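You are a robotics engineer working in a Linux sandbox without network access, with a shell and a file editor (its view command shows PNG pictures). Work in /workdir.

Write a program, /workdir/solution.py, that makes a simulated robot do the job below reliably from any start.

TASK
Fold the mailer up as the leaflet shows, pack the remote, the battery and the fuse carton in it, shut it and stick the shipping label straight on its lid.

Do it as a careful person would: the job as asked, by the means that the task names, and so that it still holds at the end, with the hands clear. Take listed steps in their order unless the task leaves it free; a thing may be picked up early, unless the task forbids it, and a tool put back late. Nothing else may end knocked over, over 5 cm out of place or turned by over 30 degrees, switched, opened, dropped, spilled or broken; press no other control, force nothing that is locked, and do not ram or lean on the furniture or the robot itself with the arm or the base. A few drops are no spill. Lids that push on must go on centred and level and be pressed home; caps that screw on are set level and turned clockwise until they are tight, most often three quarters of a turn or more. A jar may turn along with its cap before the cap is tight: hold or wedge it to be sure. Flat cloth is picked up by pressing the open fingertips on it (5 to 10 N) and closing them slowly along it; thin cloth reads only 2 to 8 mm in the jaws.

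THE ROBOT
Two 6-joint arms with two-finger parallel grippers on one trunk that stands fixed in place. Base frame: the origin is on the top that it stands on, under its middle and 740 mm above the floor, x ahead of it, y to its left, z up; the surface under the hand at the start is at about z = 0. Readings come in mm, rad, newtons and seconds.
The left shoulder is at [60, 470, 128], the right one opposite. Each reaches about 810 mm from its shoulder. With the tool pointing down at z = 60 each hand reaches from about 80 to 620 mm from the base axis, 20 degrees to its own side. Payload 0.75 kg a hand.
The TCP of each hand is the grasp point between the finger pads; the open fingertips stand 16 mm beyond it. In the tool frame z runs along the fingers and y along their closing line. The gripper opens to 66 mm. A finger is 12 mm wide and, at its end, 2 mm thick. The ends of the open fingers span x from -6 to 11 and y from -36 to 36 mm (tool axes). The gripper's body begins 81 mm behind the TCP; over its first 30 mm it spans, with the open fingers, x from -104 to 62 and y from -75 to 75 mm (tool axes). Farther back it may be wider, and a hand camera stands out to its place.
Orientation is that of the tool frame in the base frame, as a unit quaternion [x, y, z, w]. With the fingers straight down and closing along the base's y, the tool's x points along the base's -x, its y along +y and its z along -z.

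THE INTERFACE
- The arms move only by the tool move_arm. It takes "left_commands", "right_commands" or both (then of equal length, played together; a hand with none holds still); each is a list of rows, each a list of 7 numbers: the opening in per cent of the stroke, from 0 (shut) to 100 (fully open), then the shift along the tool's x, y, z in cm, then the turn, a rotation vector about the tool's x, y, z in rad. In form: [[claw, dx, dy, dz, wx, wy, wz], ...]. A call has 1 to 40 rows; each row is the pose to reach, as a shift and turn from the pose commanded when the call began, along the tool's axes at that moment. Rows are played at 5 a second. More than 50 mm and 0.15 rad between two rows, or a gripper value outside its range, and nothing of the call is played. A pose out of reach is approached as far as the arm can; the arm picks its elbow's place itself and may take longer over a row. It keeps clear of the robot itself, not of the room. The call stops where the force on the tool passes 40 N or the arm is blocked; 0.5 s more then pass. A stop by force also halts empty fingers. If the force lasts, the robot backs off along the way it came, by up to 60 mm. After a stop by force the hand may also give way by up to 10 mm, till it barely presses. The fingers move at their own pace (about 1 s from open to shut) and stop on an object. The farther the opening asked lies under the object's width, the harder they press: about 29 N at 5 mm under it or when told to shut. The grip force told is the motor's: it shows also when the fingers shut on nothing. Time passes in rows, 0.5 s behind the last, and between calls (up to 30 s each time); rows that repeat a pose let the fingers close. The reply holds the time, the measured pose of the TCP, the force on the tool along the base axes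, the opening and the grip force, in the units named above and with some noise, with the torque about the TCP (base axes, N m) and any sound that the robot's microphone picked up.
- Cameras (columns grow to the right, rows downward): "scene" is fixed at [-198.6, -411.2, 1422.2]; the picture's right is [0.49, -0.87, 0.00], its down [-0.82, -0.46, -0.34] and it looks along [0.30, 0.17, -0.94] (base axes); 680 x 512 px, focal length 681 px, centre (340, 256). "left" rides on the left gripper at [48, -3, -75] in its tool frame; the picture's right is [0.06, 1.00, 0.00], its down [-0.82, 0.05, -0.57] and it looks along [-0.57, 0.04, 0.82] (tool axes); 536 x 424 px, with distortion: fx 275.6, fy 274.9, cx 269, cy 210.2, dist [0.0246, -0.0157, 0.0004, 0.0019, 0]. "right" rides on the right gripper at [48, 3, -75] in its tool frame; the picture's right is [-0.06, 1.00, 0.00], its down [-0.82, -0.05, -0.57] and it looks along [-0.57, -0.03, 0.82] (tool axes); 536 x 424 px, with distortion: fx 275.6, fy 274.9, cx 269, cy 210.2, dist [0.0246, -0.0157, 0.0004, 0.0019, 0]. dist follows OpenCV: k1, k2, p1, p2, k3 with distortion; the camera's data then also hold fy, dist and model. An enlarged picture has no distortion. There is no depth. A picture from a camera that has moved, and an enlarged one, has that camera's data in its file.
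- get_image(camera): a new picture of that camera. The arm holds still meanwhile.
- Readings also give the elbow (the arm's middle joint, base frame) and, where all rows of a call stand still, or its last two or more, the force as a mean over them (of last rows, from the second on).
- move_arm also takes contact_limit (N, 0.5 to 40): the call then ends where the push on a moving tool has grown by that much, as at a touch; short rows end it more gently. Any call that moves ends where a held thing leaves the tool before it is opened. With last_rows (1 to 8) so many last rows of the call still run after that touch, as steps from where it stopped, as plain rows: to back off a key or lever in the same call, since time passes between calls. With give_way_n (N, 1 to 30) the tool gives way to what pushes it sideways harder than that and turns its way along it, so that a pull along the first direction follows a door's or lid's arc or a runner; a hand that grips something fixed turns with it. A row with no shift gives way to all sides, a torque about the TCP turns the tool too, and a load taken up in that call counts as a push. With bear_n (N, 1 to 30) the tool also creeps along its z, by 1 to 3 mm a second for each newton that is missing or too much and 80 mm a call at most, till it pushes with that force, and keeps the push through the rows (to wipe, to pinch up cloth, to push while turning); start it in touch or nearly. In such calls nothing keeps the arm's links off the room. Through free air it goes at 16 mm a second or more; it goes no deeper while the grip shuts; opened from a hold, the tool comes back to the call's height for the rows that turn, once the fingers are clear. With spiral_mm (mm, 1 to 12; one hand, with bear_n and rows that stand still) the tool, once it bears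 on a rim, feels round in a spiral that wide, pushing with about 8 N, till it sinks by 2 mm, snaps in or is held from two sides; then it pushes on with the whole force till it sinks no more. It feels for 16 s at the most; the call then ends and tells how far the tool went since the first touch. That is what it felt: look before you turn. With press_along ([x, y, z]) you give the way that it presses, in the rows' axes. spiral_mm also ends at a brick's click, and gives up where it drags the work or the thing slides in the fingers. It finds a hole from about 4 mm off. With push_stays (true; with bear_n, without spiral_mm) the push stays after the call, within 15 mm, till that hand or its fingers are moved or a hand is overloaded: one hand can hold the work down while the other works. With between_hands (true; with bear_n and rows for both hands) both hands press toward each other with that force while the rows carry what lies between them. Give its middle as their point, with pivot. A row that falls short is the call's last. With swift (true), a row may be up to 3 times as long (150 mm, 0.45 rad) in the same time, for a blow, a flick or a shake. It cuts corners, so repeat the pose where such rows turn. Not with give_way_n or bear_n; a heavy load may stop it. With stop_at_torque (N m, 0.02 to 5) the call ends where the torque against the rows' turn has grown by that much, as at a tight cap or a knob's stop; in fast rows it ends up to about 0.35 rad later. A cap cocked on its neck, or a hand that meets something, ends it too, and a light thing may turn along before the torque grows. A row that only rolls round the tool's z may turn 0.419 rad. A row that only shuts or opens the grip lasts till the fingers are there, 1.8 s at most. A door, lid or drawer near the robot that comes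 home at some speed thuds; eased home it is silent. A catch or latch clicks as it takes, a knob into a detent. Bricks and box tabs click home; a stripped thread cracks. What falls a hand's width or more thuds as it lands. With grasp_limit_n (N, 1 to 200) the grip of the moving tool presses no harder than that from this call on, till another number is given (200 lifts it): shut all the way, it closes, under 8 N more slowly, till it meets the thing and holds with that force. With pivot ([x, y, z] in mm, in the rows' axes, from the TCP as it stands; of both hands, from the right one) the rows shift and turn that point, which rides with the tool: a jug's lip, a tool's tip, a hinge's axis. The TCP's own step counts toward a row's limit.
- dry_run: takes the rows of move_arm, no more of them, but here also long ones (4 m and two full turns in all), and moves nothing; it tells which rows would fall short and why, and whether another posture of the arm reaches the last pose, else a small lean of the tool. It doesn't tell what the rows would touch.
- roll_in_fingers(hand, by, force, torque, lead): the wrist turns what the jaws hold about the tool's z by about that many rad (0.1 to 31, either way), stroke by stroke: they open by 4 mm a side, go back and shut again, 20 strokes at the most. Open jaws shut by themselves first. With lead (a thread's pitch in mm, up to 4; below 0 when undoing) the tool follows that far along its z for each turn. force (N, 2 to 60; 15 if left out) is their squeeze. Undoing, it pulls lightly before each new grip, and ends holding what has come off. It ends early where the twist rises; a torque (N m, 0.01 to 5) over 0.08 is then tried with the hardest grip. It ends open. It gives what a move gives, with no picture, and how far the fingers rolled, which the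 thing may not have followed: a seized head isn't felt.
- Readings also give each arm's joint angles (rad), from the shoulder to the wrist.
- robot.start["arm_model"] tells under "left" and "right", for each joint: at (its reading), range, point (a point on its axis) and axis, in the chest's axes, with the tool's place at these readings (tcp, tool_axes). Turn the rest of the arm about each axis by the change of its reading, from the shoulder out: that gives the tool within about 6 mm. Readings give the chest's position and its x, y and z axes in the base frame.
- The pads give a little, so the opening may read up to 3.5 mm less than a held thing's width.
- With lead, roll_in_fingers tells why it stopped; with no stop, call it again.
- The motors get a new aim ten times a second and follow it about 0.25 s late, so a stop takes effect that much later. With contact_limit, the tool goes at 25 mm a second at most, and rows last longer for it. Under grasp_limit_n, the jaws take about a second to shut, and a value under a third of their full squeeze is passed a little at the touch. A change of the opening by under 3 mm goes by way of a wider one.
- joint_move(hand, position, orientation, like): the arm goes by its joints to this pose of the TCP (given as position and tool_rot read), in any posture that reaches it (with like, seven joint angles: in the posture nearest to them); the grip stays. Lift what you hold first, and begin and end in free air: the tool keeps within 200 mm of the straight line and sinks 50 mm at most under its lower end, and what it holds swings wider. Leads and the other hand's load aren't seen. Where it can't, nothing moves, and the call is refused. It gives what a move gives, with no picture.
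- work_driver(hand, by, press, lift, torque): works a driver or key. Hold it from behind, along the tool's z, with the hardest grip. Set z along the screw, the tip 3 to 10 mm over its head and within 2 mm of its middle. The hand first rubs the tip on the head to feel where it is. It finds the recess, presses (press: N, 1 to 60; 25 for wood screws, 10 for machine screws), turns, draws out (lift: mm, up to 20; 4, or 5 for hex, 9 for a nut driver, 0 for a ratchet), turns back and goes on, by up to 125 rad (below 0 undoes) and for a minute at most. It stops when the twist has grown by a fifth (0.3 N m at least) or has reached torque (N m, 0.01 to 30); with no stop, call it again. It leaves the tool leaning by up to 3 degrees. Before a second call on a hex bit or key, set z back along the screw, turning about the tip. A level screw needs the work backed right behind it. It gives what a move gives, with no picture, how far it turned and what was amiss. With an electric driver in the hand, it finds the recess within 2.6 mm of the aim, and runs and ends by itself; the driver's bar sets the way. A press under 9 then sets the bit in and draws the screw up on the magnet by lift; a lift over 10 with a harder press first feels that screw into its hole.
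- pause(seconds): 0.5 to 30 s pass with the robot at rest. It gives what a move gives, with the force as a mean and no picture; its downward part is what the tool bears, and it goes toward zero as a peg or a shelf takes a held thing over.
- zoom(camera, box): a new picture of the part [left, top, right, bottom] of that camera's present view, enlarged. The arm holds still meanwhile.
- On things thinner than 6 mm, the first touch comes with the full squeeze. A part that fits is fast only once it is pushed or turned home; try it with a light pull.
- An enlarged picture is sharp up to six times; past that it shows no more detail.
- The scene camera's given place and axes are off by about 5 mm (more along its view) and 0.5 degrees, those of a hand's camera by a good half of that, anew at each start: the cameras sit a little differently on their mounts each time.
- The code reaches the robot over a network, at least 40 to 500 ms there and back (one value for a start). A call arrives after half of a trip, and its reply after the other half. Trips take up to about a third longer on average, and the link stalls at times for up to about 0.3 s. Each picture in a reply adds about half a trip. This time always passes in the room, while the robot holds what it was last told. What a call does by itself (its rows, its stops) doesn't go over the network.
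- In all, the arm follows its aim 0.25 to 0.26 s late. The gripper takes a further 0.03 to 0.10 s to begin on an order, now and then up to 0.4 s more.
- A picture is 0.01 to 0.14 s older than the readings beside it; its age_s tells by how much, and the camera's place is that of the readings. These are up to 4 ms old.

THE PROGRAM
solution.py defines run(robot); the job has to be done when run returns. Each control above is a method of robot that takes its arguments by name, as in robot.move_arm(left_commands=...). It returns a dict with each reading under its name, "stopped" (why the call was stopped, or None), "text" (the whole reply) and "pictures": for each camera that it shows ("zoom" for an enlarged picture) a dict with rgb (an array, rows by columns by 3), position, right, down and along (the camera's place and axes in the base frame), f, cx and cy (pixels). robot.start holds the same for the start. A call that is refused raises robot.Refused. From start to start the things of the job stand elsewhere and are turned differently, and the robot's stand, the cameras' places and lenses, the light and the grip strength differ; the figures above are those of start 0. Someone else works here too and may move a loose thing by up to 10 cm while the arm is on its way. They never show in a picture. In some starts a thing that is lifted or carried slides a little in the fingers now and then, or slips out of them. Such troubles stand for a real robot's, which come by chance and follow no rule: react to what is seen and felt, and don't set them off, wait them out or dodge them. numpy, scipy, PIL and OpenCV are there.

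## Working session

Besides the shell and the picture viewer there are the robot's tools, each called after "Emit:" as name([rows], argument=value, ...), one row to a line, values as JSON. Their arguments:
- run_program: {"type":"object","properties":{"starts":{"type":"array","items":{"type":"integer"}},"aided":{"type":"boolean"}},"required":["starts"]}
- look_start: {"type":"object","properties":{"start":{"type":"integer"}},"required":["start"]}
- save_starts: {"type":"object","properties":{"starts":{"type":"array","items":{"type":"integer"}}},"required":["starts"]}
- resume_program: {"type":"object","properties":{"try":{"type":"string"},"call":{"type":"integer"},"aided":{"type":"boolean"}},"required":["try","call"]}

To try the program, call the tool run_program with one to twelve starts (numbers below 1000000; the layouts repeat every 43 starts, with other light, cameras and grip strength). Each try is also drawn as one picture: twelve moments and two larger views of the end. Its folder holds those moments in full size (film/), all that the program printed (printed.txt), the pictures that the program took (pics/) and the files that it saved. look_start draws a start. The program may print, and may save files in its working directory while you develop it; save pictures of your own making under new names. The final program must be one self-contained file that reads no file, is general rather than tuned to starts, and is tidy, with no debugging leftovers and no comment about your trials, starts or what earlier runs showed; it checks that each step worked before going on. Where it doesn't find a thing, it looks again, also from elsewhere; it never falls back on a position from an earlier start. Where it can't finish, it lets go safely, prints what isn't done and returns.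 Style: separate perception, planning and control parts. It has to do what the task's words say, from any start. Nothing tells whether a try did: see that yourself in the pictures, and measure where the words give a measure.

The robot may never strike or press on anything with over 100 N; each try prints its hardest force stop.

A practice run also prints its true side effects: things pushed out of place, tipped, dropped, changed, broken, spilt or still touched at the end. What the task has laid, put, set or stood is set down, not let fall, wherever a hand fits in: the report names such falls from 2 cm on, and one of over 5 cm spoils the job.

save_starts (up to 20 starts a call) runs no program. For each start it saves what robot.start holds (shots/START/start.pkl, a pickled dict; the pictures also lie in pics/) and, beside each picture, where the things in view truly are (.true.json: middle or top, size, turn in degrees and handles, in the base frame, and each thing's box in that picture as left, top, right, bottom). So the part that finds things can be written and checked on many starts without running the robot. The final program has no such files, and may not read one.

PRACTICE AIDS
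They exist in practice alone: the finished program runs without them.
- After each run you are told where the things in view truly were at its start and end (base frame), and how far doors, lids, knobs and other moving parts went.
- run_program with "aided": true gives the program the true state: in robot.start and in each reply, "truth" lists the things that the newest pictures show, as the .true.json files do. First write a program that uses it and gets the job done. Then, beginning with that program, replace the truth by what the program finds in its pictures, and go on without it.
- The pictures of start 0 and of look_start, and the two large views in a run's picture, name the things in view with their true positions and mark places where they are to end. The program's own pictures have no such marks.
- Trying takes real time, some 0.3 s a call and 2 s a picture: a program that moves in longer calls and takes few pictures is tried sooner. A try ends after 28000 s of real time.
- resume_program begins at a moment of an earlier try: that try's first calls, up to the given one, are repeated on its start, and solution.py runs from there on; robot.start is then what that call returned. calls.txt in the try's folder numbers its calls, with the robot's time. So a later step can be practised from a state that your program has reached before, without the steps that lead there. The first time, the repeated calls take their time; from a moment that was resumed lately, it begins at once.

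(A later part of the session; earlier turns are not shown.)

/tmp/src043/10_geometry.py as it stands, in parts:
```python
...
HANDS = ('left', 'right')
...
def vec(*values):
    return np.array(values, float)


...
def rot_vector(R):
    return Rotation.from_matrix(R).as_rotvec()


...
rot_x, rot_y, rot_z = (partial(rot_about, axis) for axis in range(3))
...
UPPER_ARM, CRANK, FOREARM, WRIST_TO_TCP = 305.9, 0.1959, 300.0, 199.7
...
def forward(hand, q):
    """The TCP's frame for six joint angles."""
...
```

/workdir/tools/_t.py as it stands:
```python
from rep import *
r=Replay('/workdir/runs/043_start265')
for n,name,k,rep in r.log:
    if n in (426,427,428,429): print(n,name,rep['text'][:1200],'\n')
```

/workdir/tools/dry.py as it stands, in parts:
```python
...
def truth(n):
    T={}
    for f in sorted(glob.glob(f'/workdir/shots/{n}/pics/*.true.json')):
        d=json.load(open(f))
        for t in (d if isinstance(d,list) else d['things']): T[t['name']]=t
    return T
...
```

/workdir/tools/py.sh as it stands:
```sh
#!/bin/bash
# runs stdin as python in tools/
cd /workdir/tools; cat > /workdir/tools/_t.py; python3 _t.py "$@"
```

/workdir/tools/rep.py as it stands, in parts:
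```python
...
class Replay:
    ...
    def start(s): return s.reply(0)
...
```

Emit:
run_program(starts=[249,265,277,280], aided=true)

```text
start 249: the program ran to its end; ended at 209 s after 52 calls; force stops 1, the hardest at 49 N; side effects: none; picture: runs/045_start249/film.png
truly, at the start (base frame, mm): mailer middle [291.0, 26.0, 2.0], turned -98.0 degrees; remote middle [431.0, 317.0, 8.0], turned -80.0 degrees; mailer inside top [295.0, 25.0, 3.0], turned -98.0 degrees; battery middle [92.0, 327.0, 8.0], turned 167.0 degrees; fuse carton middle [294.0, 371.0, 8.0], turned 133.0 degrees; shipping label middle [406.0, -232.0, 75.0], turned -113.0 degrees; mailer back wall middle [385.0, 13.0, 2.0], turned to -0.0 degrees (shut 90.0, open 0.0); mailer right back ear middle [367.0, -107.0, 2.0], turned to 0.0 degrees (shut 90.0, open 0.0); mailer right outer wall middle [273.0, -107.0, 2.0], turned to -0.0 degrees (shut 90.0, open 0.0); mailer lid middle [477.0, 1.0, 2.0], turned to -0.0 degrees (shut 90.0, open 0.0); mailer right lid wing middle [461.0, -111.0, 2.0], turned to 0.0 degrees (shut 90.0, open 0.0); mailer right wall top middle [268.0, -145.0, 2.0], turned to 0.0 degrees (shut 90.0, open 0.0); mailer front wall middle [197.0, 39.0, 2.0], turned to 0.0 degrees (shut 90.0, open 0.0); mailer left back ear middle [399.0, 134.0, 2.0], turned to 0.0 degrees (shut 90.0, open 0.0); mailer right inner wall middle [263.0, -183.0, 2.0], turned to 0.0 degrees (shut 90.0, open 0.0); mailer right front ear middle [182.0, -82.0, 2.0], turned to -0.0 degrees (shut 90.0, open 0.0)
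truly, at the end (base frame, mm): mailer middle [292.0, 23.0, 2.0], turned -98.0 degrees; remote middle [431.0, 317.0, 8.0], turned -80.0 degrees; mailer inside top [296.0, 23.0, 3.0], turned -98.0 degrees; battery middle [92.0, 327.0, 8.0], turned 167.0 degrees; fuse carton middle [294.0, 371.0, 8.0], turned 133.0 degrees; shipping label middle [406.0, -232.0, 75.0], turned -113.0 degrees; label feeder middle [446.0, -249.0, 38.0], turned -113.0 degrees; leaflet middle [685.0, -416.0, 133.0], turned -87.0 degrees; mailer right inner wall middle [264.0, -186.0, 2.0], turned to -0.0 degrees (shut 90.0, open 0.0); mailer left inner wall middle [321.0, 232.0, 2.0], turned to -0.0 degrees (shut 90.0, open 0.0); mailer right wall top middle [269.0, -148.0, 2.0], turned to -0.0 degrees (shut 90.0, open 0.0); mailer left wall top middle [316.0, 194.0, 2.0], turned to -0.0 degrees (shut 90.0, open 0.0)
truly, parts that move: mailer back wall turns from 90 (shut) to 0 (open) degrees: -0 at the start, -0.1 to -0 on the way, -0.1 at the end; mailer right back ear turns from 90 (shut) to 0 (open) degrees: 0 at the start, 0 to 0 on the way, -0 at the end; mailer right outer wall turns from 90 (shut) to 0 (open) degrees: -0 at the start, -0 to -0 on the way, 0 at the end; mailer lid turns from 90 (shut) to 0 (open) degrees: -0 at the start, -0 to -0 on the way, 0 at the end; mailer right lid wing turns from 90 (shut) to 0 (open) degrees: 0 at the start, 0 to 0 on the way, 0 at the end; mailer right wall top turns from 90 (shut) to 0 (open) degrees: 0 at the start, 0 to 0 on the way, -0 at the end; mailer front wall turns from 90 (shut) to 0 (open) degrees: 0 at the start, 0 to 0.1 on the way, 0.1 at the end; mailer left back ear turns from 90 (shut) to 0 (open) degrees: 0 at the start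, 0 to 0.2 on the way, 0.2 at the end
stopped in row 10 (left hand): the force on the tool passed its limit at 49 N (the readings are from after the stop); the commanded pose is now the measured one

start 265: the program ran to its end; ended at 182 s after 52 calls; force stops 1, the hardest at 40 N; side effects: none; picture: runs/045_start265/film.png
truly, at the start (base frame, mm): mailer middle [240.0, 69.0, 2.0], turned -101.0 degrees; remote middle [493.0, 274.0, 8.0], turned -126.0 degrees; mailer inside top [244.0, 68.0, 3.0], turned -101.0 degrees; battery middle [283.0, 412.0, 8.0], turned 12.0 degrees; fuse carton middle [461.0, 392.0, 8.0], turned -159.0 degrees; shipping label middle [121.0, -270.0, 75.0], turned -123.0 degrees; leaflet middle [504.0, -337.0, 133.0], turned -94.0 degrees; mailer left inner wall middle [279.0, 276.0, 2.0], turned to 0.0 degrees (shut 90.0, open 0.0); mailer left wall top middle [272.0, 239.0, 2.0], turned to 0.0 degrees (shut 90.0, open 0.0); label feeder middle [157.0, -294.0, 38.0], turned -123.0 degrees; mailer left outer wall middle [265.0, 201.0, 2.0], turned to -0.0 degrees (shut 90.0, open 0.0); mailer left back ear middle [354.0, 171.0, 2.0], turned to 0.0 degrees (shut 90.0, open 0.0); mailer left front ear middle [171.0, 206.0, 2.0], turned to -0.0 degrees (shut 90.0, open 0.0); mailer left lid wing middle [445.0, 146.0, 2.0], turned to 0.0 degrees (shut 90.0, open 0.0); mailer right inner wall middle [201.0, -138.0, 2.0], turned to 0.0 degrees (shut 90.0, open 0.0); mailer right lid wing middle [403.0, -77.0, 2.0], turned to 0.0 degrees (shut 90.0, open 0.0)
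truly, at the end (base frame, mm): mailer middle [242.0, 64.0, 2.0], turned -100.0 degrees; remote middle [493.0, 274.0, 8.0], turned -126.0 degrees; mailer inside top [246.0, 63.0, 3.0], turned -100.0 degrees; battery middle [283.0, 412.0, 8.0], turned 12.0 degrees; fuse carton middle [461.0, 392.0, 8.0], turned -159.0 degrees; shipping label middle [121.0, -270.0, 75.0], turned -123.0 degrees; mailer left front ear middle [172.0, 200.0, 2.0], turned to 0.1 degrees (shut 90.0, open 0.0); mailer left wall top middle [273.0, 234.0, 2.0], turned to -0.0 degrees (shut 90.0, open 0.0); mailer left inner wall middle [280.0, 272.0, 2.0], turned to -0.0 degrees (shut 90.0, open 0.0); mailer left outer wall middle [266.0, 196.0, 2.0], turned to 0.0 degrees (shut 90.0, open 0.0); mailer front wall middle [150.0, 81.0, 2.0], turned to 0.2 degrees (shut 90.0, open 0.0); mailer left back ear middle [356.0, 167.0, 2.0], turned to 0.0 degrees (shut 90.0, open 0.0); leaflet middle [504.0, -338.0, 133.0], turned -94.0 degrees; label feeder middle [157.0, -294.0, 38.0], turned -123.0 degrees; mailer back wall middle [335.0, 47.0, 2.0], turned to -0.0 degrees (shut 90.0, open 0.0); mailer right front ear middle [129.0, -39.0, 2.0], turned to -0.0 degrees (shut 90.0, open 0.0)
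truly, parts that move: mailer left inner wall turns from 90 (shut) to 0 (open) degrees: 0 at the start, 0 to 0 on the way, -0 at the end; mailer left wall top turns from 90 (shut) to 0 (open) degrees: 0 at the start, 0 to 0 on the way, -0 at the end; mailer left outer wall turns from 90 (shut) to 0 (open) degrees: -0 at the start, -0 to -0 on the way, 0 at the end; mailer left back ear turns from 90 (shut) to 0 (open) degrees: 0 at the start, 0 to 0 on the way, 0 at the end; mailer left front ear turns from 90 (shut) to 0 (open) degrees: -0 at the start, -0 to 0.1 on the way, 0.1 at the end; mailer left lid wing turns from 90 (shut) to 0 (open) degrees: 0 at the start, 0 to 0 on the way, 0 at the end; mailer right inner wall turns from 90 (shut) to 0 (open) degrees: 0 at the start, -0.1 to 0 on the way, -0.1 at the end; mailer right lid wing turns from 90 (shut) to 0 (open) degrees: 0 at the start, 0 to 0.2 on the way, 0.2 at the end
stopped in row 10 (left hand): the force on the tool passed its limit at 40 N (the readings are from after the stop); the commanded pose is now the measured one

start 277: the program ran to its end; ended at 203 s after 52 calls; force stops 1, the hardest at 47 N; side effects: none; picture: runs/045_start277/film.png
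truly, at the start (base frame, mm): mailer middle [233.0, 57.0, 2.0], turned -107.0 degrees; remote middle [310.0, 357.0, 8.0], turned -150.0 degrees; mailer inside top [236.0, 55.0, 3.0], turned -107.0 degrees; battery middle [432.0, 247.0, 8.0], turned 80.0 degrees; fuse carton middle [499.0, 380.0, 8.0], turned -90.0 degrees; shipping label middle [301.0, -382.0, 75.0], turned -66.0 degrees; mailer right back ear middle [287.0, -86.0, 2.0], turned to 0.0 degrees (shut 90.0, open 0.0); mailer left inner wall middle [293.0, 259.0, 2.0], turned to 0.0 degrees (shut 90.0, open 0.0); mailer back wall middle [323.0, 30.0, 2.0], turned to -0.0 degrees (shut 90.0, open 0.0); mailer right outer wall middle [194.0, -72.0, 2.0], turned to -0.0 degrees (shut 90.0, open 0.0); mailer left wall top middle [282.0, 222.0, 2.0], turned to 0.0 degrees (shut 90.0, open 0.0); mailer right lid wing middle [380.0, -106.0, 2.0], turned to 0.0 degrees (shut 90.0, open 0.0); mailer right wall top middle [183.0, -109.0, 2.0], turned to 0.0 degrees (shut 90.0, open 0.0); mailer lid middle [412.0, 3.0, 2.0], turned to -0.0 degrees (shut 90.0, open 0.0); mailer left outer wall middle [271.0, 185.0, 2.0], turned to -0.0 degrees (shut 90.0, open 0.0); mailer right inner wall middle [172.0, -146.0, 2.0], turned to 0.0 degrees (shut 90.0, open 0.0)
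truly, at the end (base frame, mm): mailer middle [234.0, 54.0, 2.0], turned -107.0 degrees; remote middle [310.0, 357.0, 8.0], turned -150.0 degrees; mailer inside top [238.0, 53.0, 3.0], turned -107.0 degrees; battery middle [432.0, 247.0, 8.0], turned 80.0 degrees; fuse carton middle [499.0, 380.0, 8.0], turned -90.0 degrees; shipping label middle [301.0, -382.0, 75.0], turned -66.0 degrees; label feeder middle [340.0, -365.0, 38.0], turned -66.0 degrees; leaflet middle [628.0, -334.0, 133.0], turned -105.0 degrees; mailer left inner wall middle [294.0, 256.0, 2.0], turned to -0.0 degrees (shut 90.0, open 0.0); mailer left wall top middle [283.0, 220.0, 2.0], turned to -0.0 degrees (shut 90.0, open 0.0)
truly, parts that move: mailer right back ear turns from 90 (shut) to 0 (open) degrees: 0 at the start, 0 to 0 on the way, 0 at the end; mailer left inner wall turns from 90 (shut) to 0 (open) degrees: 0 at the start, 0 to 0 on the way, -0 at the end; mailer back wall turns from 90 (shut) to 0 (open) degrees: -0 at the start, -0 to -0 on the way, -0 at the end; mailer right outer wall turns from 90 (shut) to 0 (open) degrees: -0 at the start, -0 to 0.1 on the way, 0.1 at the end; mailer left wall top turns from 90 (shut) to 0 (open) degrees: 0 at the start, 0 to 0 on the way, -0 at the end; mailer right lid wing turns from 90 (shut) to 0 (open) degrees: 0 at the start, 0 to 0.2 on the way, 0.2 at the end; mailer right wall top turns from 90 (shut) to 0 (open) degrees: 0 at the start, -0.1 to 0 on the way, -0.1 at the end; mailer lid turns from 90 (shut) to 0 (open) degrees: -0 at the start, -0 to -0 on the way, 0 at the end
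stopped in row 10 (left hand): the force on the tool passed its limit at 47 N (the readings are from after the stop); the commanded pose is now the measured one

start 280: the program ran to its end; ended at 198 s after 52 calls; force stops 1, the hardest at 52 N; side effects: none; picture: runs/045_start280/film.png
truly, at the start (base frame, mm): mailer middle [288.0, 51.0, 2.0], turned -89.0 degrees; remote middle [536.0, 276.0, 8.0], turned 75.0 degrees; mailer inside top [292.0, 51.0, 3.0], turned -89.0 degrees; battery middle [314.0, 396.0, 8.0], turned -126.0 degrees; fuse carton middle [159.0, 280.0, 8.0], turned -49.0 degrees; shipping label middle [275.0, -359.0, 75.0], turned -71.0 degrees; mailer right outer wall middle [291.0, -83.0, 2.0], turned to -0.0 degrees (shut 90.0, open 0.0); mailer right back ear middle [384.0, -69.0, 2.0], turned to 0.0 degrees (shut 90.0, open 0.0); mailer right wall top middle [292.0, -122.0, 2.0], turned to 0.0 degrees (shut 90.0, open 0.0); mailer right front ear middle [198.0, -72.0, 2.0], turned to -0.0 degrees (shut 90.0, open 0.0); mailer back wall middle [383.0, 53.0, 2.0], turned to -0.0 degrees (shut 90.0, open 0.0); mailer front wall middle [194.0, 49.0, 2.0], turned to 0.0 degrees (shut 90.0, open 0.0); mailer right inner wall middle [293.0, -160.0, 2.0], turned to 0.0 degrees (shut 90.0, open 0.0); mailer right lid wing middle [478.0, -59.0, 2.0], turned to 0.0 degrees (shut 90.0, open 0.0); mailer lid middle [476.0, 55.0, 2.0], turned to -0.0 degrees (shut 90.0, open 0.0); mailer left outer wall middle [286.0, 185.0, 2.0], turned to -0.0 degrees (shut 90.0, open 0.0)
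truly, at the end (base frame, mm): mailer middle [290.0, 48.0, 2.0], turned -89.0 degrees; remote middle [536.0, 276.0, 8.0], turned 75.0 degrees; mailer inside top [294.0, 48.0, 3.0], turned -89.0 degrees; battery middle [314.0, 396.0, 8.0], turned -126.0 degrees; fuse carton middle [159.0, 280.0, 8.0], turned -49.0 degrees; shipping label middle [275.0, -359.0, 75.0], turned -71.0 degrees; label feeder middle [316.0, -345.0, 38.0], turned -71.0 degrees; leaflet middle [620.0, -365.0, 133.0], turned -91.0 degrees; mailer left inner wall middle [286.0, 259.0, 2.0], turned to -0.0 degrees (shut 90.0, open 0.0); mailer right inner wall middle [295.0, -163.0, 2.0], turned to -0.0 degrees (shut 90.0, open 0.0); mailer left wall top middle [287.0, 221.0, 2.0], turned to -0.0 degrees (shut 90.0, open 0.0); mailer right wall top middle [294.0, -125.0, 2.0], turned to -0.0 degrees (shut 90.0, open 0.0)
truly, parts that move: mailer right outer wall turns from 90 (shut) to 0 (open) degrees: -0 at the start, -0 to 0.2 on the way, 0.2 at the end; mailer right back ear turns from 90 (shut) to 0 (open) degrees: 0 at the start, 0 to 0 on the way, 0 at the end; mailer right wall top turns from 90 (shut) to 0 (open) degrees: 0 at the start, 0 to 0 on the way, -0 at the end; mailer right front ear turns from 90 (shut) to 0 (open) degrees: -0 at the start, -0 to -0 on the way, -0 at the end; mailer back wall turns from 90 (shut) to 0 (open) degrees: -0 at the start, -0 to -0 on the way, -0 at the end; mailer front wall turns from 90 (shut) to 0 (open) degrees: 0 at the start, 0 to 0.1 on the way, 0.1 at the end; mailer right inner wall turns from 90 (shut) to 0 (open) degrees: 0 at the start, 0 to 0 on the way, -0 at the end; mailer right lid wing turns from 90 (shut) to 0 (open) degrees: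 0 at the start, 0 to 0 on the way, 0 at the end
stopped in row 10 (left hand): the force on the tool passed its limit at 52 N (the readings are from after the stop); the commanded pose is now the measured one
```

```bash
cd /workdir && cat > tools/ident.py <<'E'
from rep import *
def feats(q):
    # horizontal levers of unit weights at elbow, wrist, hand for each joint
    def heights(q):
        F=forward('left',q); return vec(UPPER_ARM*np.cos(q[1]+CRANK), FOREARM*np.cos(q[1]+q[2]), F.R[2,2]*100, F.R[2,0]*100)
    return np.array([(heights(q)-heights(q+d))/1e-5 for d in np.eye(6)*1e-5])/100
def load(s): return pickle.load(open(f'/workdir/runs/045_start{s}/d.pkl','rb'))
E
tools/py.sh <<'E'
from ident import *
for s in (249,265,277,280):
  D=load(s)
  for h in HANDS:
    d=[e for e in D if e[0]==2 and e[1]==h]; out=''; C=[]
    for j,cols in enumerate(([],[0,1],[1],[2],[2],[3])):
        A=np.array([[*feats(e[3])[j,cols],e[4][j],1] for e in d]); y=np.array([(e[3]-e[2])[j]*1000 for e in d])
        c=np.linalg.lstsq(A,y,rcond=None)[0]; out+=f' {c}±{np.std(y-A@c):.1f}'; C.append((cols,c))
    print(s,h[0],re.sub(' +',' ',out))
    for ph in (1,3):
        r=np.array([[(e[3]-e[2])[j]*1000-np.dot([*feats(e[3])[j,cols],e[4][j],1],c) for j,(cols,c) in enumerate(C)] for e in D if e[0]==ph and e[1]==h])
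        print('     ph',ph,r.mean(0),r.std(0))
E
```

```text
249 l  [-2.7 -0.6]±2.3 [ 4.1 0.2 -13. 11.9]±3.0 [-11.3 -6.7 38.9]±2.3 [ 8.8 -2.4 1.1]±2.3 [ 7.7 -3.2 -0.4]±1.6 [ 1.6 -2.6 0.2]±4.2
     ph 1 [-2.9 -8.9 -3.6  2.5  2.4 -2.2] [5.7 3.3 3.1 6.8 2.3 7.4]
     ph 3 [  6.2 -10.3  -3.9  -7.5   4.1   4.6] [4.9 3.9 1.8 5.9 3.  5.9]
249 r  [-2.4 -0.2]±2.0 [ 5.4 6.6 -13.5 -7.8]±2.9 [ 4.2 -6.4 -5.3]±1.9 [ 7.8 -1.8 0.6]±2.6 [ 7.2 -2.7 -0.4]±1.6 [-2.2 -3.3 0.2]±3.7
     ph 1 [ -1.9 -21.1  -0.2   3.9  -2.7  -2.8] [ 9.2  2.9  2.4 10.8  3.9 11.2]
     ph 3 [-8.5 -8.1 -4.1  9.6  1.  -8.9] [6.9 5.9 3.1 7.8 4.5 7.1]
265 l  [-3. 0.5]±2.7 [ 5. -19.6 -15.5 69. ]±2.8 [ 16.1 -6.5 -39.8]±2.1 [ 8.1 -2.3 0.4]±2.2 [ 4.6 -2.2 0. ]±2.2 [ 0.6 -2.1 -0.6]±3.8
     ph 1 [-2.4 -6.3 -5.1  3.2 -0.3 -1.6] [4.  4.2 4.3 5.8 3.7 4. ]
     ph 3 [ -2.3   0.8 -21.5   0.7   9.8   7.3] [3.3 4.9 5.9 4.3 4.7 6.2]
265 r  [-3.2 1.3]±3.2 [ 2.2 8.3 -12.2 -11.5]±4.7 [-0.8 -5.7 8.5]±4.9 [ 9.5 -2.4 -0.7]±2.5 [ 9.1 -3.6 0.4]±2.8 [ 0.6 -4.5 0.5]±3.3
     ph 1 [  2.  -11.   -3.6  -6.6  -0.1   5.7] [4.9 4.1 4.1 6.9 3.8 6.1]
     ph 3 [ -9.4 -12.9  -0.4  11.1  -2.1  -9.1] [7.5 5.6 3.6 7.9 4.5 8.8]
277 l  [-2.6 -0.7]±2.1 [ 5.6 2.3 -12.2 5.2]±2.4 [ 7.2 -7.2 -14.5]±2.9 [ 9.9 -2.7 -0.1]±2.2 [10. -3. 0.6]±2.7 [ 0. -1.4 -0.4]±2.3
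     ph 1 [-2.6 -8.9 -4.1  3.4 -2.1 -2.1] [5.5 2.7 3.8 8.7 2.7 6.5]
     ph 3 [  1.3  -6.7 -11.5  -2.5  11.8  -1.1] [5.1 3.6 3.8 4.4 3.9 6.1]
277 r  [-3.5 0.2]±2.6 [ 6.5 11.3 -13.6 -22.1]±2.8 [ 7.7 -7.7 -15. ]±4.2 [ 7.9 -2.6 0.3]±2.9 [-3.5 -3.9 -1.6]±2.7 [-1.6 -2.2 0.7]±2.7
     ph 1 [ -5.4 -18.7   1.4   7.2  -1.6  -4.5] [ 9.6  3.   2.3  9.2  5.3 10. ]
     ph 3 [ -8.4 -10.6  -1.    9.   -0.7  -9. ] [7.4 6.  3.7 8.  4.6 9.3]
280 l  [-3. 0.2]±2.1 [ 3. -8.9 -12.8 37.7]±2.3 [-0.4 -8.7 8.8]±2.4 [ 8.1 -2.6 0.8]±2.4 [ 7. -2.9 -0.8]±3.1 [-2.7 -1.9 -0.2]±2.6
     ph 1 [-3.  -6.8 -6.3  2.3  2.8 -1.6] [4.2 3.1 2.2 5.9 2.9 4.7]
     ph 3 [  2.1  -4.3 -13.4  -2.9   8.9   3.2] [4.8 3.  3.4 4.8 2.9 4.8]
280 r  [-2.1 -0.2]±2.7 [ 5.3 4.7 -14.8 -1.7]±2.7 [-4.3 -8.8 20.4]±2.8 [10.2 -1.9 0.5]±2.1 [ 3.8 -1.9 -1. ]±2.5 [-3.5 -1.2 -0.3]±3.6
     ph 1 [ -6.1 -21.3   0.3   6.7  -2.4  -6.2] [6.9 4.3 3.4 9.  4.4 8.8]
     ph 3 [ -6.9 -10.9  -1.3   8.8  -0.4  -6.1] [ 7.7  6.7  6.5  8.5  4.8 10.8]
```

```bash
cd /workdir && tools/py.sh <<'E'
from ident import *
np.set_printoptions(precision=2)
d=[(s,)+e for s in (249,265,277,280) for e in load(s) if e[0]==2]
arms=sorted({(e[0],e[2]) for e in d}); I=np.array([arms.index((e[0],e[2])) for e in d])
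for j,cols in enumerate(([],[0,1,2,3],[1,2,3],[2,3],[2,3],[3])):
    A=np.array([[*feats(e[4])[j,cols],e[5][j],1] for e in d]); y=np.array([(e[4]-e[3])[j]*1000 for e in d])
    for B in (A,A[:,:-1]):
        c=np.linalg.lstsq(B,y,rcond=None)[0]; r=y-B@c
        print(j,c,'sd %.1f mad %.1f'%(r.std(),1.48*np.median(abs(r))))
    print('    per arm',np.array([r[I==i].mean() for i in range(8)]).round(1), 'play',np.array([(r*A[:,-2])[I==i].mean() for i in range(8)]).round(1))
e=[x for x in d if x[0]==265 and x[2]=='right']
print(np.array([[(x[4]-x[3])[0]*1000,x[5][0],x[4][0]] for x in e]).T.round(1))
E
```

```text
0 [-2.86  0.07] sd 2.6 mad 2.7
0 [-2.86] sd 2.6 mad 2.6
    per arm [-0.6 -0.2  0.5  1.4 -0.7  0.2  0.2 -0.2] play [ 0.1  0.4 -0.1 -0.5  0.1 -0.6 -0.2  0.7]
1 [  4.89   3.36   1.47   0.66 -13.3    2.13] sd 3.2 mad 2.6
1 [  4.88   4.08   1.39   0.67 -13.29] sd 3.2 mad 2.7
    per arm [ 0.4 -0.4 -0.   1.1  0.2 -0.9 -0.5  0.1] play [ 0.3 -0.1 -1.   0.3  1.3  0.1  0.2 -1.3]
2 [-0.48  2.29 -0.6  -7.34  8.54] sd 3.3 mad 3.2
2 [ 2.42  2.02 -0.55 -7.27] sd 3.3 mad 3.2
    per arm [-1.   0.3  0.3 -0.4 -0.3  0.3  0.5  0.5] play [ 0.3  0.9  0.4  1.3 -0.2 -0.4 -1.4 -1. ]
3 [ 8.59 -0.31 -2.38  0.38] sd 2.5 mad 2.2
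3 [ 8.31 -0.24 -2.44] sd 2.5 mad 2.1
    per arm [ 1.2  0.4  0.5 -0.5 -0.1  0.1  1.   0.2] play [-0.1  0.7  0.2 -0.3 -0.7 -0.1 -0.1  0.3]
4 [ 4.97 -0.41 -3.13 -0.53] sd 2.8 mad 2.8
4 [ 5.66 -0.28 -3.02] sd 2.8 mad 2.8
    per arm [-0.5 -0.5 -0.2 -0.   0.3 -1.  -0.9 -1. ] play [-0.4  0.3  1.  -1.  -0.5 -0.6 -0.   1.2]
5 [-0.91 -2.44 -0.07] sd 3.5 mad 3.6
5 [-0.92 -2.43] sd 3.5 mad 3.6
    per arm [ 0.2  0.3 -0.5  0.4 -0.6  0.6 -0.2 -0.6] play [-0.2 -0.9  0.2 -2.   1.1  0.1  0.6  1.2]
[[ 4.6  1.4  6.5  0.2 -5.3 -4.7  0.7 11.9  3.5  0.6  2.8  8.8 -5.9  6.1 -0.6  3.8 -2.8  2.4  4.1 -2.6  5.7  0.6]
 [-1.   1.  -1.  -1.   1.   1.  -1.  -1.   1.  -1.  -1.  -1.   1.  -1.   1.  -1.   1.  -1.  -1.   1.  -1.   1. ]
 [ 0.3  1.6  0.8  0.5  1.   1.3  1.2  0.3  0.9  0.9  0.6  0.3  0.8  0.7  1.2  0.7  1.2  0.6  0.3  1.2 -0.1  0.2]]
```

```bash
cd /workdir && tools/py.sh <<'E'
from ident import *
W=np.array([[0,0,0,0],[4.9,3.9,1.6,0],[0,2.5,1.8,0],[0,0,8.3,0],[0,0,5,0],[0,0,0,0]]); P=vec(2.86,13.3,7.3,2.4,3,2.4)
for s,h in ((265,'right'),(249,'left')):
  for e in [e for e in load(s) if e[0]==2 and e[1]==h][:16]:
    q=e[2]+((feats(e[3])*W).sum(1)-P*e[4])/1000
    A,B=forward(h,q),forward(h,e[3]); Rw=rot_z(q[0])
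    print(s,(B.p-A.p)@Rw,(rot_vector(B.R@A.R.T)*1000)@Rw,(e[3]-q)*1000,e[4].round(0).astype(int),e[3][4].round(1))
E
```

```text
265 [ 0.8  0.6 -1.1] [ 1.4 -1.7  2.1] [ 1.7  2.4  1.1  0.4 -4.6 -2.7] [-1 -1  1  1  1  1] 1.9
265 [-0.   0.7 -0.6] [-3.   1.7  2.9] [ 4.3  0.3  2.1 -3.9  0.3  2.2] [ 1 -1  1 -1 -1 -1] 1.0
265 [-0.4  0.8 -0.6] [0.6 2.4 5.4] [ 3.7  0.4  2.4 -0.3 -0.5 -1.9] [-1  1  1  1  1 -1] 1.8
265 [-0.2 -0.7  1.5] [ 2.  -1.2  2.3] [-2.7 -1.7 -3.   0.5  3.8 -5.1] [-1  1 -1  1  1  1] 1.8
265 [-0.6  0.2 -1.1] [4.5 1.5 1.5] [-2.4 -0.6  3.5  3.4 -2.7 -4.2] [ 1 -1  1 -1 -1  1] 1.6
265 [-1.3 -0.3 -1.8] [1.2 8.  2.1] [-1.9  2.1  4.9  0.7 -0.4 -4.3] [ 1  1  1 -1 -1  1] 1.4
265 [ 0.8 -0.2  0.4] [2.4 2.  2.9] [-2.1  2.9 -5.3  3.   3.  -6.8] [-1  1 -1  1 -1  1] 1.3
265 [-0.3  1.2  1.2] [-4.1  0.4  3.2] [ 9.  -0.5 -4.3 -5.7  3.7  7.4] [-1 -1  1  1  1 -1] 1.3
265 [-1.4  1.8  1.2] [-3.  -5.   0.3] [ 6.3 -7.7  6.  -3.7 -3.6  5.3] [ 1  1 -1 -1  1 -1] 1.6
265 [-0.3 -0.5  0.7] [ 0.4 -0.   1.5] [-2.3 -1.3 -1.2  0.1  2.7 -3.6] [-1 -1  1 -1 -1 -1] 1.5
265 [ 3.8 -0.   0.9] [ 0.1 -4.   1.1] [ -0.1   9.8 -13.    0.1  -1.3  -0.7] [-1  1 -1 -1  0  1] 1.5
265 [ 2.6  0.7 -1.3] [-5.2  1.5 -1.7] [ 5.9  9.6 -4.  -4.7 -2.4  8.1] [-1 -1  1  1  1 -1] 1.7
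265 [ 0.8 -1.  -0.6] [-1.1 -0.6 -1.7] [-3.1  2.4 -0.9 -1.9 -2.  -1.6] [ 1  1  1  1  1 -1] 1.9
265 [ 0.6  1.3 -1. ] [ 1.  -2.9  2.3] [ 3.3  0.5  2.3  0.6 -5.7 -0.9] [-1  1 -1  1  1  1] 2.0
265 [-2.   0.5  0.1] [-1.   5.3  0. ] [ 2.2 -2.9  2.9 -1.1  5.1  2.9] [ 1 -1  1 -1 -1  1] 1.5
265 [-2.   0.3 -1.9] [-0.1  3.3 -0.4] [ 0.9 -3.1 10.   0.5 -2.7  2.6] [-1 -1  1 -1  1  1] 1.7
249 [ 1.1 -0.6  0.6] [ 0.3 -3.3 -4.9] [-2.   0.6 -3.   0.8 -1.8  2.5] [-1  1 -1  1 -1  1] 1.7
249 [ 1.1 -0.2  0.2] [ 3.  -1.4 -1. ] [-2.7  2.4 -1.9  3.  -0.9 -2.6] [ 1 -1  1  1 -1 -1] 1.5
249 [0.2 0.2 0.5] [ 1.  -0.3 -0.4] [-0.   0.1 -1.9  1.   1.5 -0.1] [ 1  1  1 -1  1  1] 1.8
249 [-0.3  0.3  0.5] [-1.5 -1.1  1.3] [ 2.5 -1.6 -0.6 -1.8  0.8  1.5] [-1 -1  1  1 -1 -1] 1.4
249 [ 0.9  0.6 -0.2] [-1.8  1.6 -3.4] [ 4.9  4.7 -3.  -4.1  2.4  8.5] [ 1  1  1 -1 -1 -1] 1.2
249 [-0.9 -0.3 -0.7] [1.4 0.8 0.6] [-1.5 -1.4  4.4  0.7 -1.5 -3. ] [-1  1  1  1  1  1] 1.5
249 [-0.2 -0.8 -0.2] [ 2.  -2.2 -2.6] [-3.7 -1.8  2.5  1.6 -2.7 -1.9] [-1  1 -1 -1  1 -1] 1.6
249 [-0.3  0.4  0.3] [ 2.6 -1.8 -5.7] [ 0.1 -2.7  1.5  2.1 -1.8  5.7] [ 1 -1  1  1  1  1] 1.6
249 [ 0.8 -0.2 -0.1] [ 0.9 -0.2 -1.7] [-1.4  2.6 -2.8  1.  -0.   0.2] [-1  1 -1 -1  1 -1] 1.7
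249 [ 0.5 -0.4 -0.4] [4.6 0.9 1.8] [-4.1  3.  -1.4  5.5  1.  -7.4] [-1  0  1  1 -1 -1] 1.2
249 [ 0.5 -0.1 -0.2] [5.  2.3 3.5] [ -4.6   2.9  -2.9   7.6   0.7 -11.1] [ 1 -1  1 -1 -1  1] 1.0
249 [ 0.3  0.1 -0.3] [ 1.3 -3.  -0.6] [-0.7 -0.6  0.7  1.3 -3.1  0.5] [ 1  1 -1 -1  1 -1] 1.7
249 [ 1.7  0.9 -0.1] [0.8 2.8 2.4] [ 2.3  7.6 -7.8  0.9  2.9  0.6] [-1  1 -1  1 -1  1] 1.7
249 [ 0.6 -0.5  0.1] [-0.7  1.5 -5.9] [-1.2  1.2 -1.5 -0.6 -0.5  5. ] [ 1 -1  1  1 -1 -1] 1.6
249 [ 0.4 -0.7  0.8] [ 0.8 -3.6  1.8] [-2.4 -1.2 -0.7  1.6 -0.4 -5.1] [-1  1 -1 -1 -1 -1] 1.1
249 [-0.2  0.1  0.7] [ 2.  -3.2 -1.5] [-1.  -2.4 -1.5  2.   0.6 -0.3] [ 1 -1  1 -1  1 -1] 1.7
```

```bash
cd /workdir && grep -B4 -A9 ">> .*left the tool" runs/043_start249/moves.txt | cut -c1-200 | head -32; grep -B1 ">> .*left the tool" runs/04[0-3]*/moves.txt | grep -v ">>" | cut -c1-70; tools/py.sh <<'E'
import sys; from layouts import truth
import numpy as np, pickle
L=[]
for n in range(43):
    T=truth(n); s=pickle.load(open(f'/workdir/shots/{n}/start.pkl','rb'))
    for k,t in T.items():
        if not k.startswith('mailer') and k not in('remote','battery','fuse carton','shipping label','label feeder'): L.append((k,*np.round(t['centre']).astype(int).tolist(),n))
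print(sorted(L,key=lambda l:l[1])[:8], {l[0] for l in L}, T.get('leaflet'))
E
```

```text
#70 148s raise_back:1171 r[45 -61 49] e[0.5 1.9 -0.6] F[-2 1 2] w40 l[-59 100 29] e[0.7 0.3 1.6] F[0 1 2] w0 | [258, 61, 2] -97 t0 F85 feR-10
#71 150s raise_back:1172 l[-59 100 15] e[0.5 -0. 0.9] F[2 1 3] w0 | [258, 61, 2] -97 t0 F85 feR-10
#72 151s raise_back:1172 l[-61 101 3] e[-1.3 0.7 0.7] F[1 2 12] w0 | [258, 61, 2] -97 t0 F85 feR-10
#73 153s raise_back:1173 r[45 -63 49] e[-0.2 -0.4 -0.8] F[-1 -1 0] w2 | [258, 61, 2] -97 t0 F86 feR-10
   >> 74 ['stopped in row 10 (right hand): the held thing left the tool; the commanded pose is now the measured one']
#76 159s raise_back:1174 r[44 5 136] e[-0.6 -1.8 14.3] F[4 -3 -1] w0 | [258, 60, 2] -97 t0 F85 feR-10
#77 161s raise_back:1175 r[45 -40 93] e[0.3 -1. 5.3] F[-8 4 0] w0 | [258, 60, 2] -97 t0 F85 feR-10
#78 165s raise_back:1176 l[-221 11 76] e[1. 0.8 3.4] F[3 5 -1] w66 | [258, 60, 2] -97 t0 F85 feR-10 feL-10
#79 167s raise_back:1177 r[44 -63 55] e[-0.6 -0.6 5.4] F[-5 1 1] w0 | [258, 60, 2] -97 t0 F78 feR-10 feL-10
#80 169s raise_back:1178 l[-221 11 16] e[1.4 0.9 1.9] F[-1 1 4] w66 | [258, 60, 2] -97 t0 F78 feR-10 feL-10
#81 170s raise_back:1178 l[-222 10 4] e[0.3 -0.4 1.6] F[3 3 13] w66 | [258, 60, 2] -97 t0 F78 feR-10 feL-10
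#82 172s raise_back:1179 r[44 -62 56] e[-0.5 0.3 6.5] F[-1 1 -2] w40 | [257, 61, 2] -97 t0 F63 feR-10 feL-10
#83 174s raise_back:1180 r[44 -70 107] e[-0.8 -2.8 6. ] F[0 0 -3] w40 | [257, 61, 2] -97 t0 F68 feR-10 feL-10
#84 178s raise_back:1186 r[100 217 40] e[-1.3 -0.6 11.6] F[-2 2 2] w66 | [257, 61, 2] -97 t0 F68 feL-10
--
#178 449s pull_upright:1253 r[100 24 41] e[-1.5 0.7 1. ] F[-2 -1 2] w34 | [255, -87, 2] -104 t0 F88 B77 beR79 feR82 oL86 rL72 iL23 beL99 feL89
#179 450s pull_upright:1254 r[100 24 40] e[-1.2 0.9 0.7] F[0 -1 6] w2 | [255, -87, 2] -104 t0 F88 B77 beR82 feR82 oL86 rL72 iL23 beL99 feL89
#180 452s pull_upright:1255 r[97 19 34] e[-0.4 3.5 3.4] F[2 3 11] w2 | [255, -88, 2] -104 t0 F88 B87 beR87 feR82 oL85 rL74 iL21 beL89 feL89 wL6
#181 455s roll_side:1320 l[-80 -4 32] e[-0.6 -1.2 -2.8] F[-8 -6 0] w38 | [255, -88, 2] -104 t0 F88 B87 beR87 feR82 oL90 rL99 iL44 beL90 feL90
   >> 182 ['stopped in row 4 (left hand): the held thing left the tool; the commanded pose is now the measured one']
#183 458s roll_side:1321 l[-94 -4 26] e[-0.5 -2.2 -0.6] F[3 0 -2] w12 | [255, -87, 2] -104 t0 F88 B87 beR88 feR82 oL90 rL69 iL109 beL90 feL90
#184 459s latch_side:1296 l[-95 -4 26] e[0.1 -2.3 -1.1] F[6 4 3] w9 | [255, -87, 2] -104 t0 F87 B87 beR88 feR82 oL90 rL71 iL109 beL90 feL90
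#185 460s latch_side:1297 l[-95 -4 26] e[-0.1 -2.1 -1.2] F[3 2 18] w9 | [255, -87, 2] -104 t0 F87 B87 beR88 feR82 oL90 rL71 iL109 beL90 feL90
   >> 186 ['heard: click, click']
#186 463s latch_side:1298 l[-98 -4 24] e[-2.8 -2.5 -3.2] F[-19 -10 18] w13 | [255, -87, 2] -104 t0 F87 B87 beR88 feR82 oL90 rL80 iL100 beL90 feL90
#186 463s latch_side:1300 l[-98 -4 24] e[-2.8 -2.5 -3.2] F[-19 -10 18] w13 | [255, -87, 2] -104 t0 F87 B87 beR88 feR82 oL90 rL80 iL100 beL90 feL90
#186 463s latch_side:1300 l[-98 -4 24] e[-2.8 -2.5 -3.2] F[-19 -10 18] w13 | [255, -87, 2] -104 t0 F87 B87 beR88 feR82 oL90 rL80 iL100 beL90 feL90
#186 463s latch_side:1300 l[-98 -4 24] e[-2.8 -2.5 -3.2] F[-19 -10 18] w13 | [255, -87, 2] -104 t0 F87 B87 beR88 feR82 oL90 rL80 iL100 beL90 feL90
#187 464s latch_side:1301 l[-94 -3 23] e[0.6 -0.5 -1.9] F[8 5 -2] w18 | [255, -87, 2] -104 t0 F87 B87 beR88 feR83 oL90 rL81 iL98 beL90 feL90
runs/040_start209/moves.txt-#123 281s raise_back:1145 r[46 -63 51] e[1
--
runs/042_start235/moves.txt-#254 592s slide l[-380 -58 37] e[1.6 0.3 -
--
runs/042_start249/moves.txt-#210 494s pull_upright:1252 r[99 17 35] e[
--
runs/043_start249/moves.txt-#73 153s raise_back:1173 r[45 -63 49] e[-0
--
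runs/043_start249/moves.txt-#181 455s roll_side:1320 l[-80 -4 32] e[-0
[('leaflet', 539, -398, 133, 39), ('leaflet', 555, -330, 133, 16), ('leaflet', 573, -397, 133, 32), ('leaflet', 576, -269, 133, 18), ('leaflet', 588, -352, 133, 11), ('leaflet', 595, -284, 133, 25), ('leaflet', 598, -441, 133, 28)] {'leaflet'} None
```

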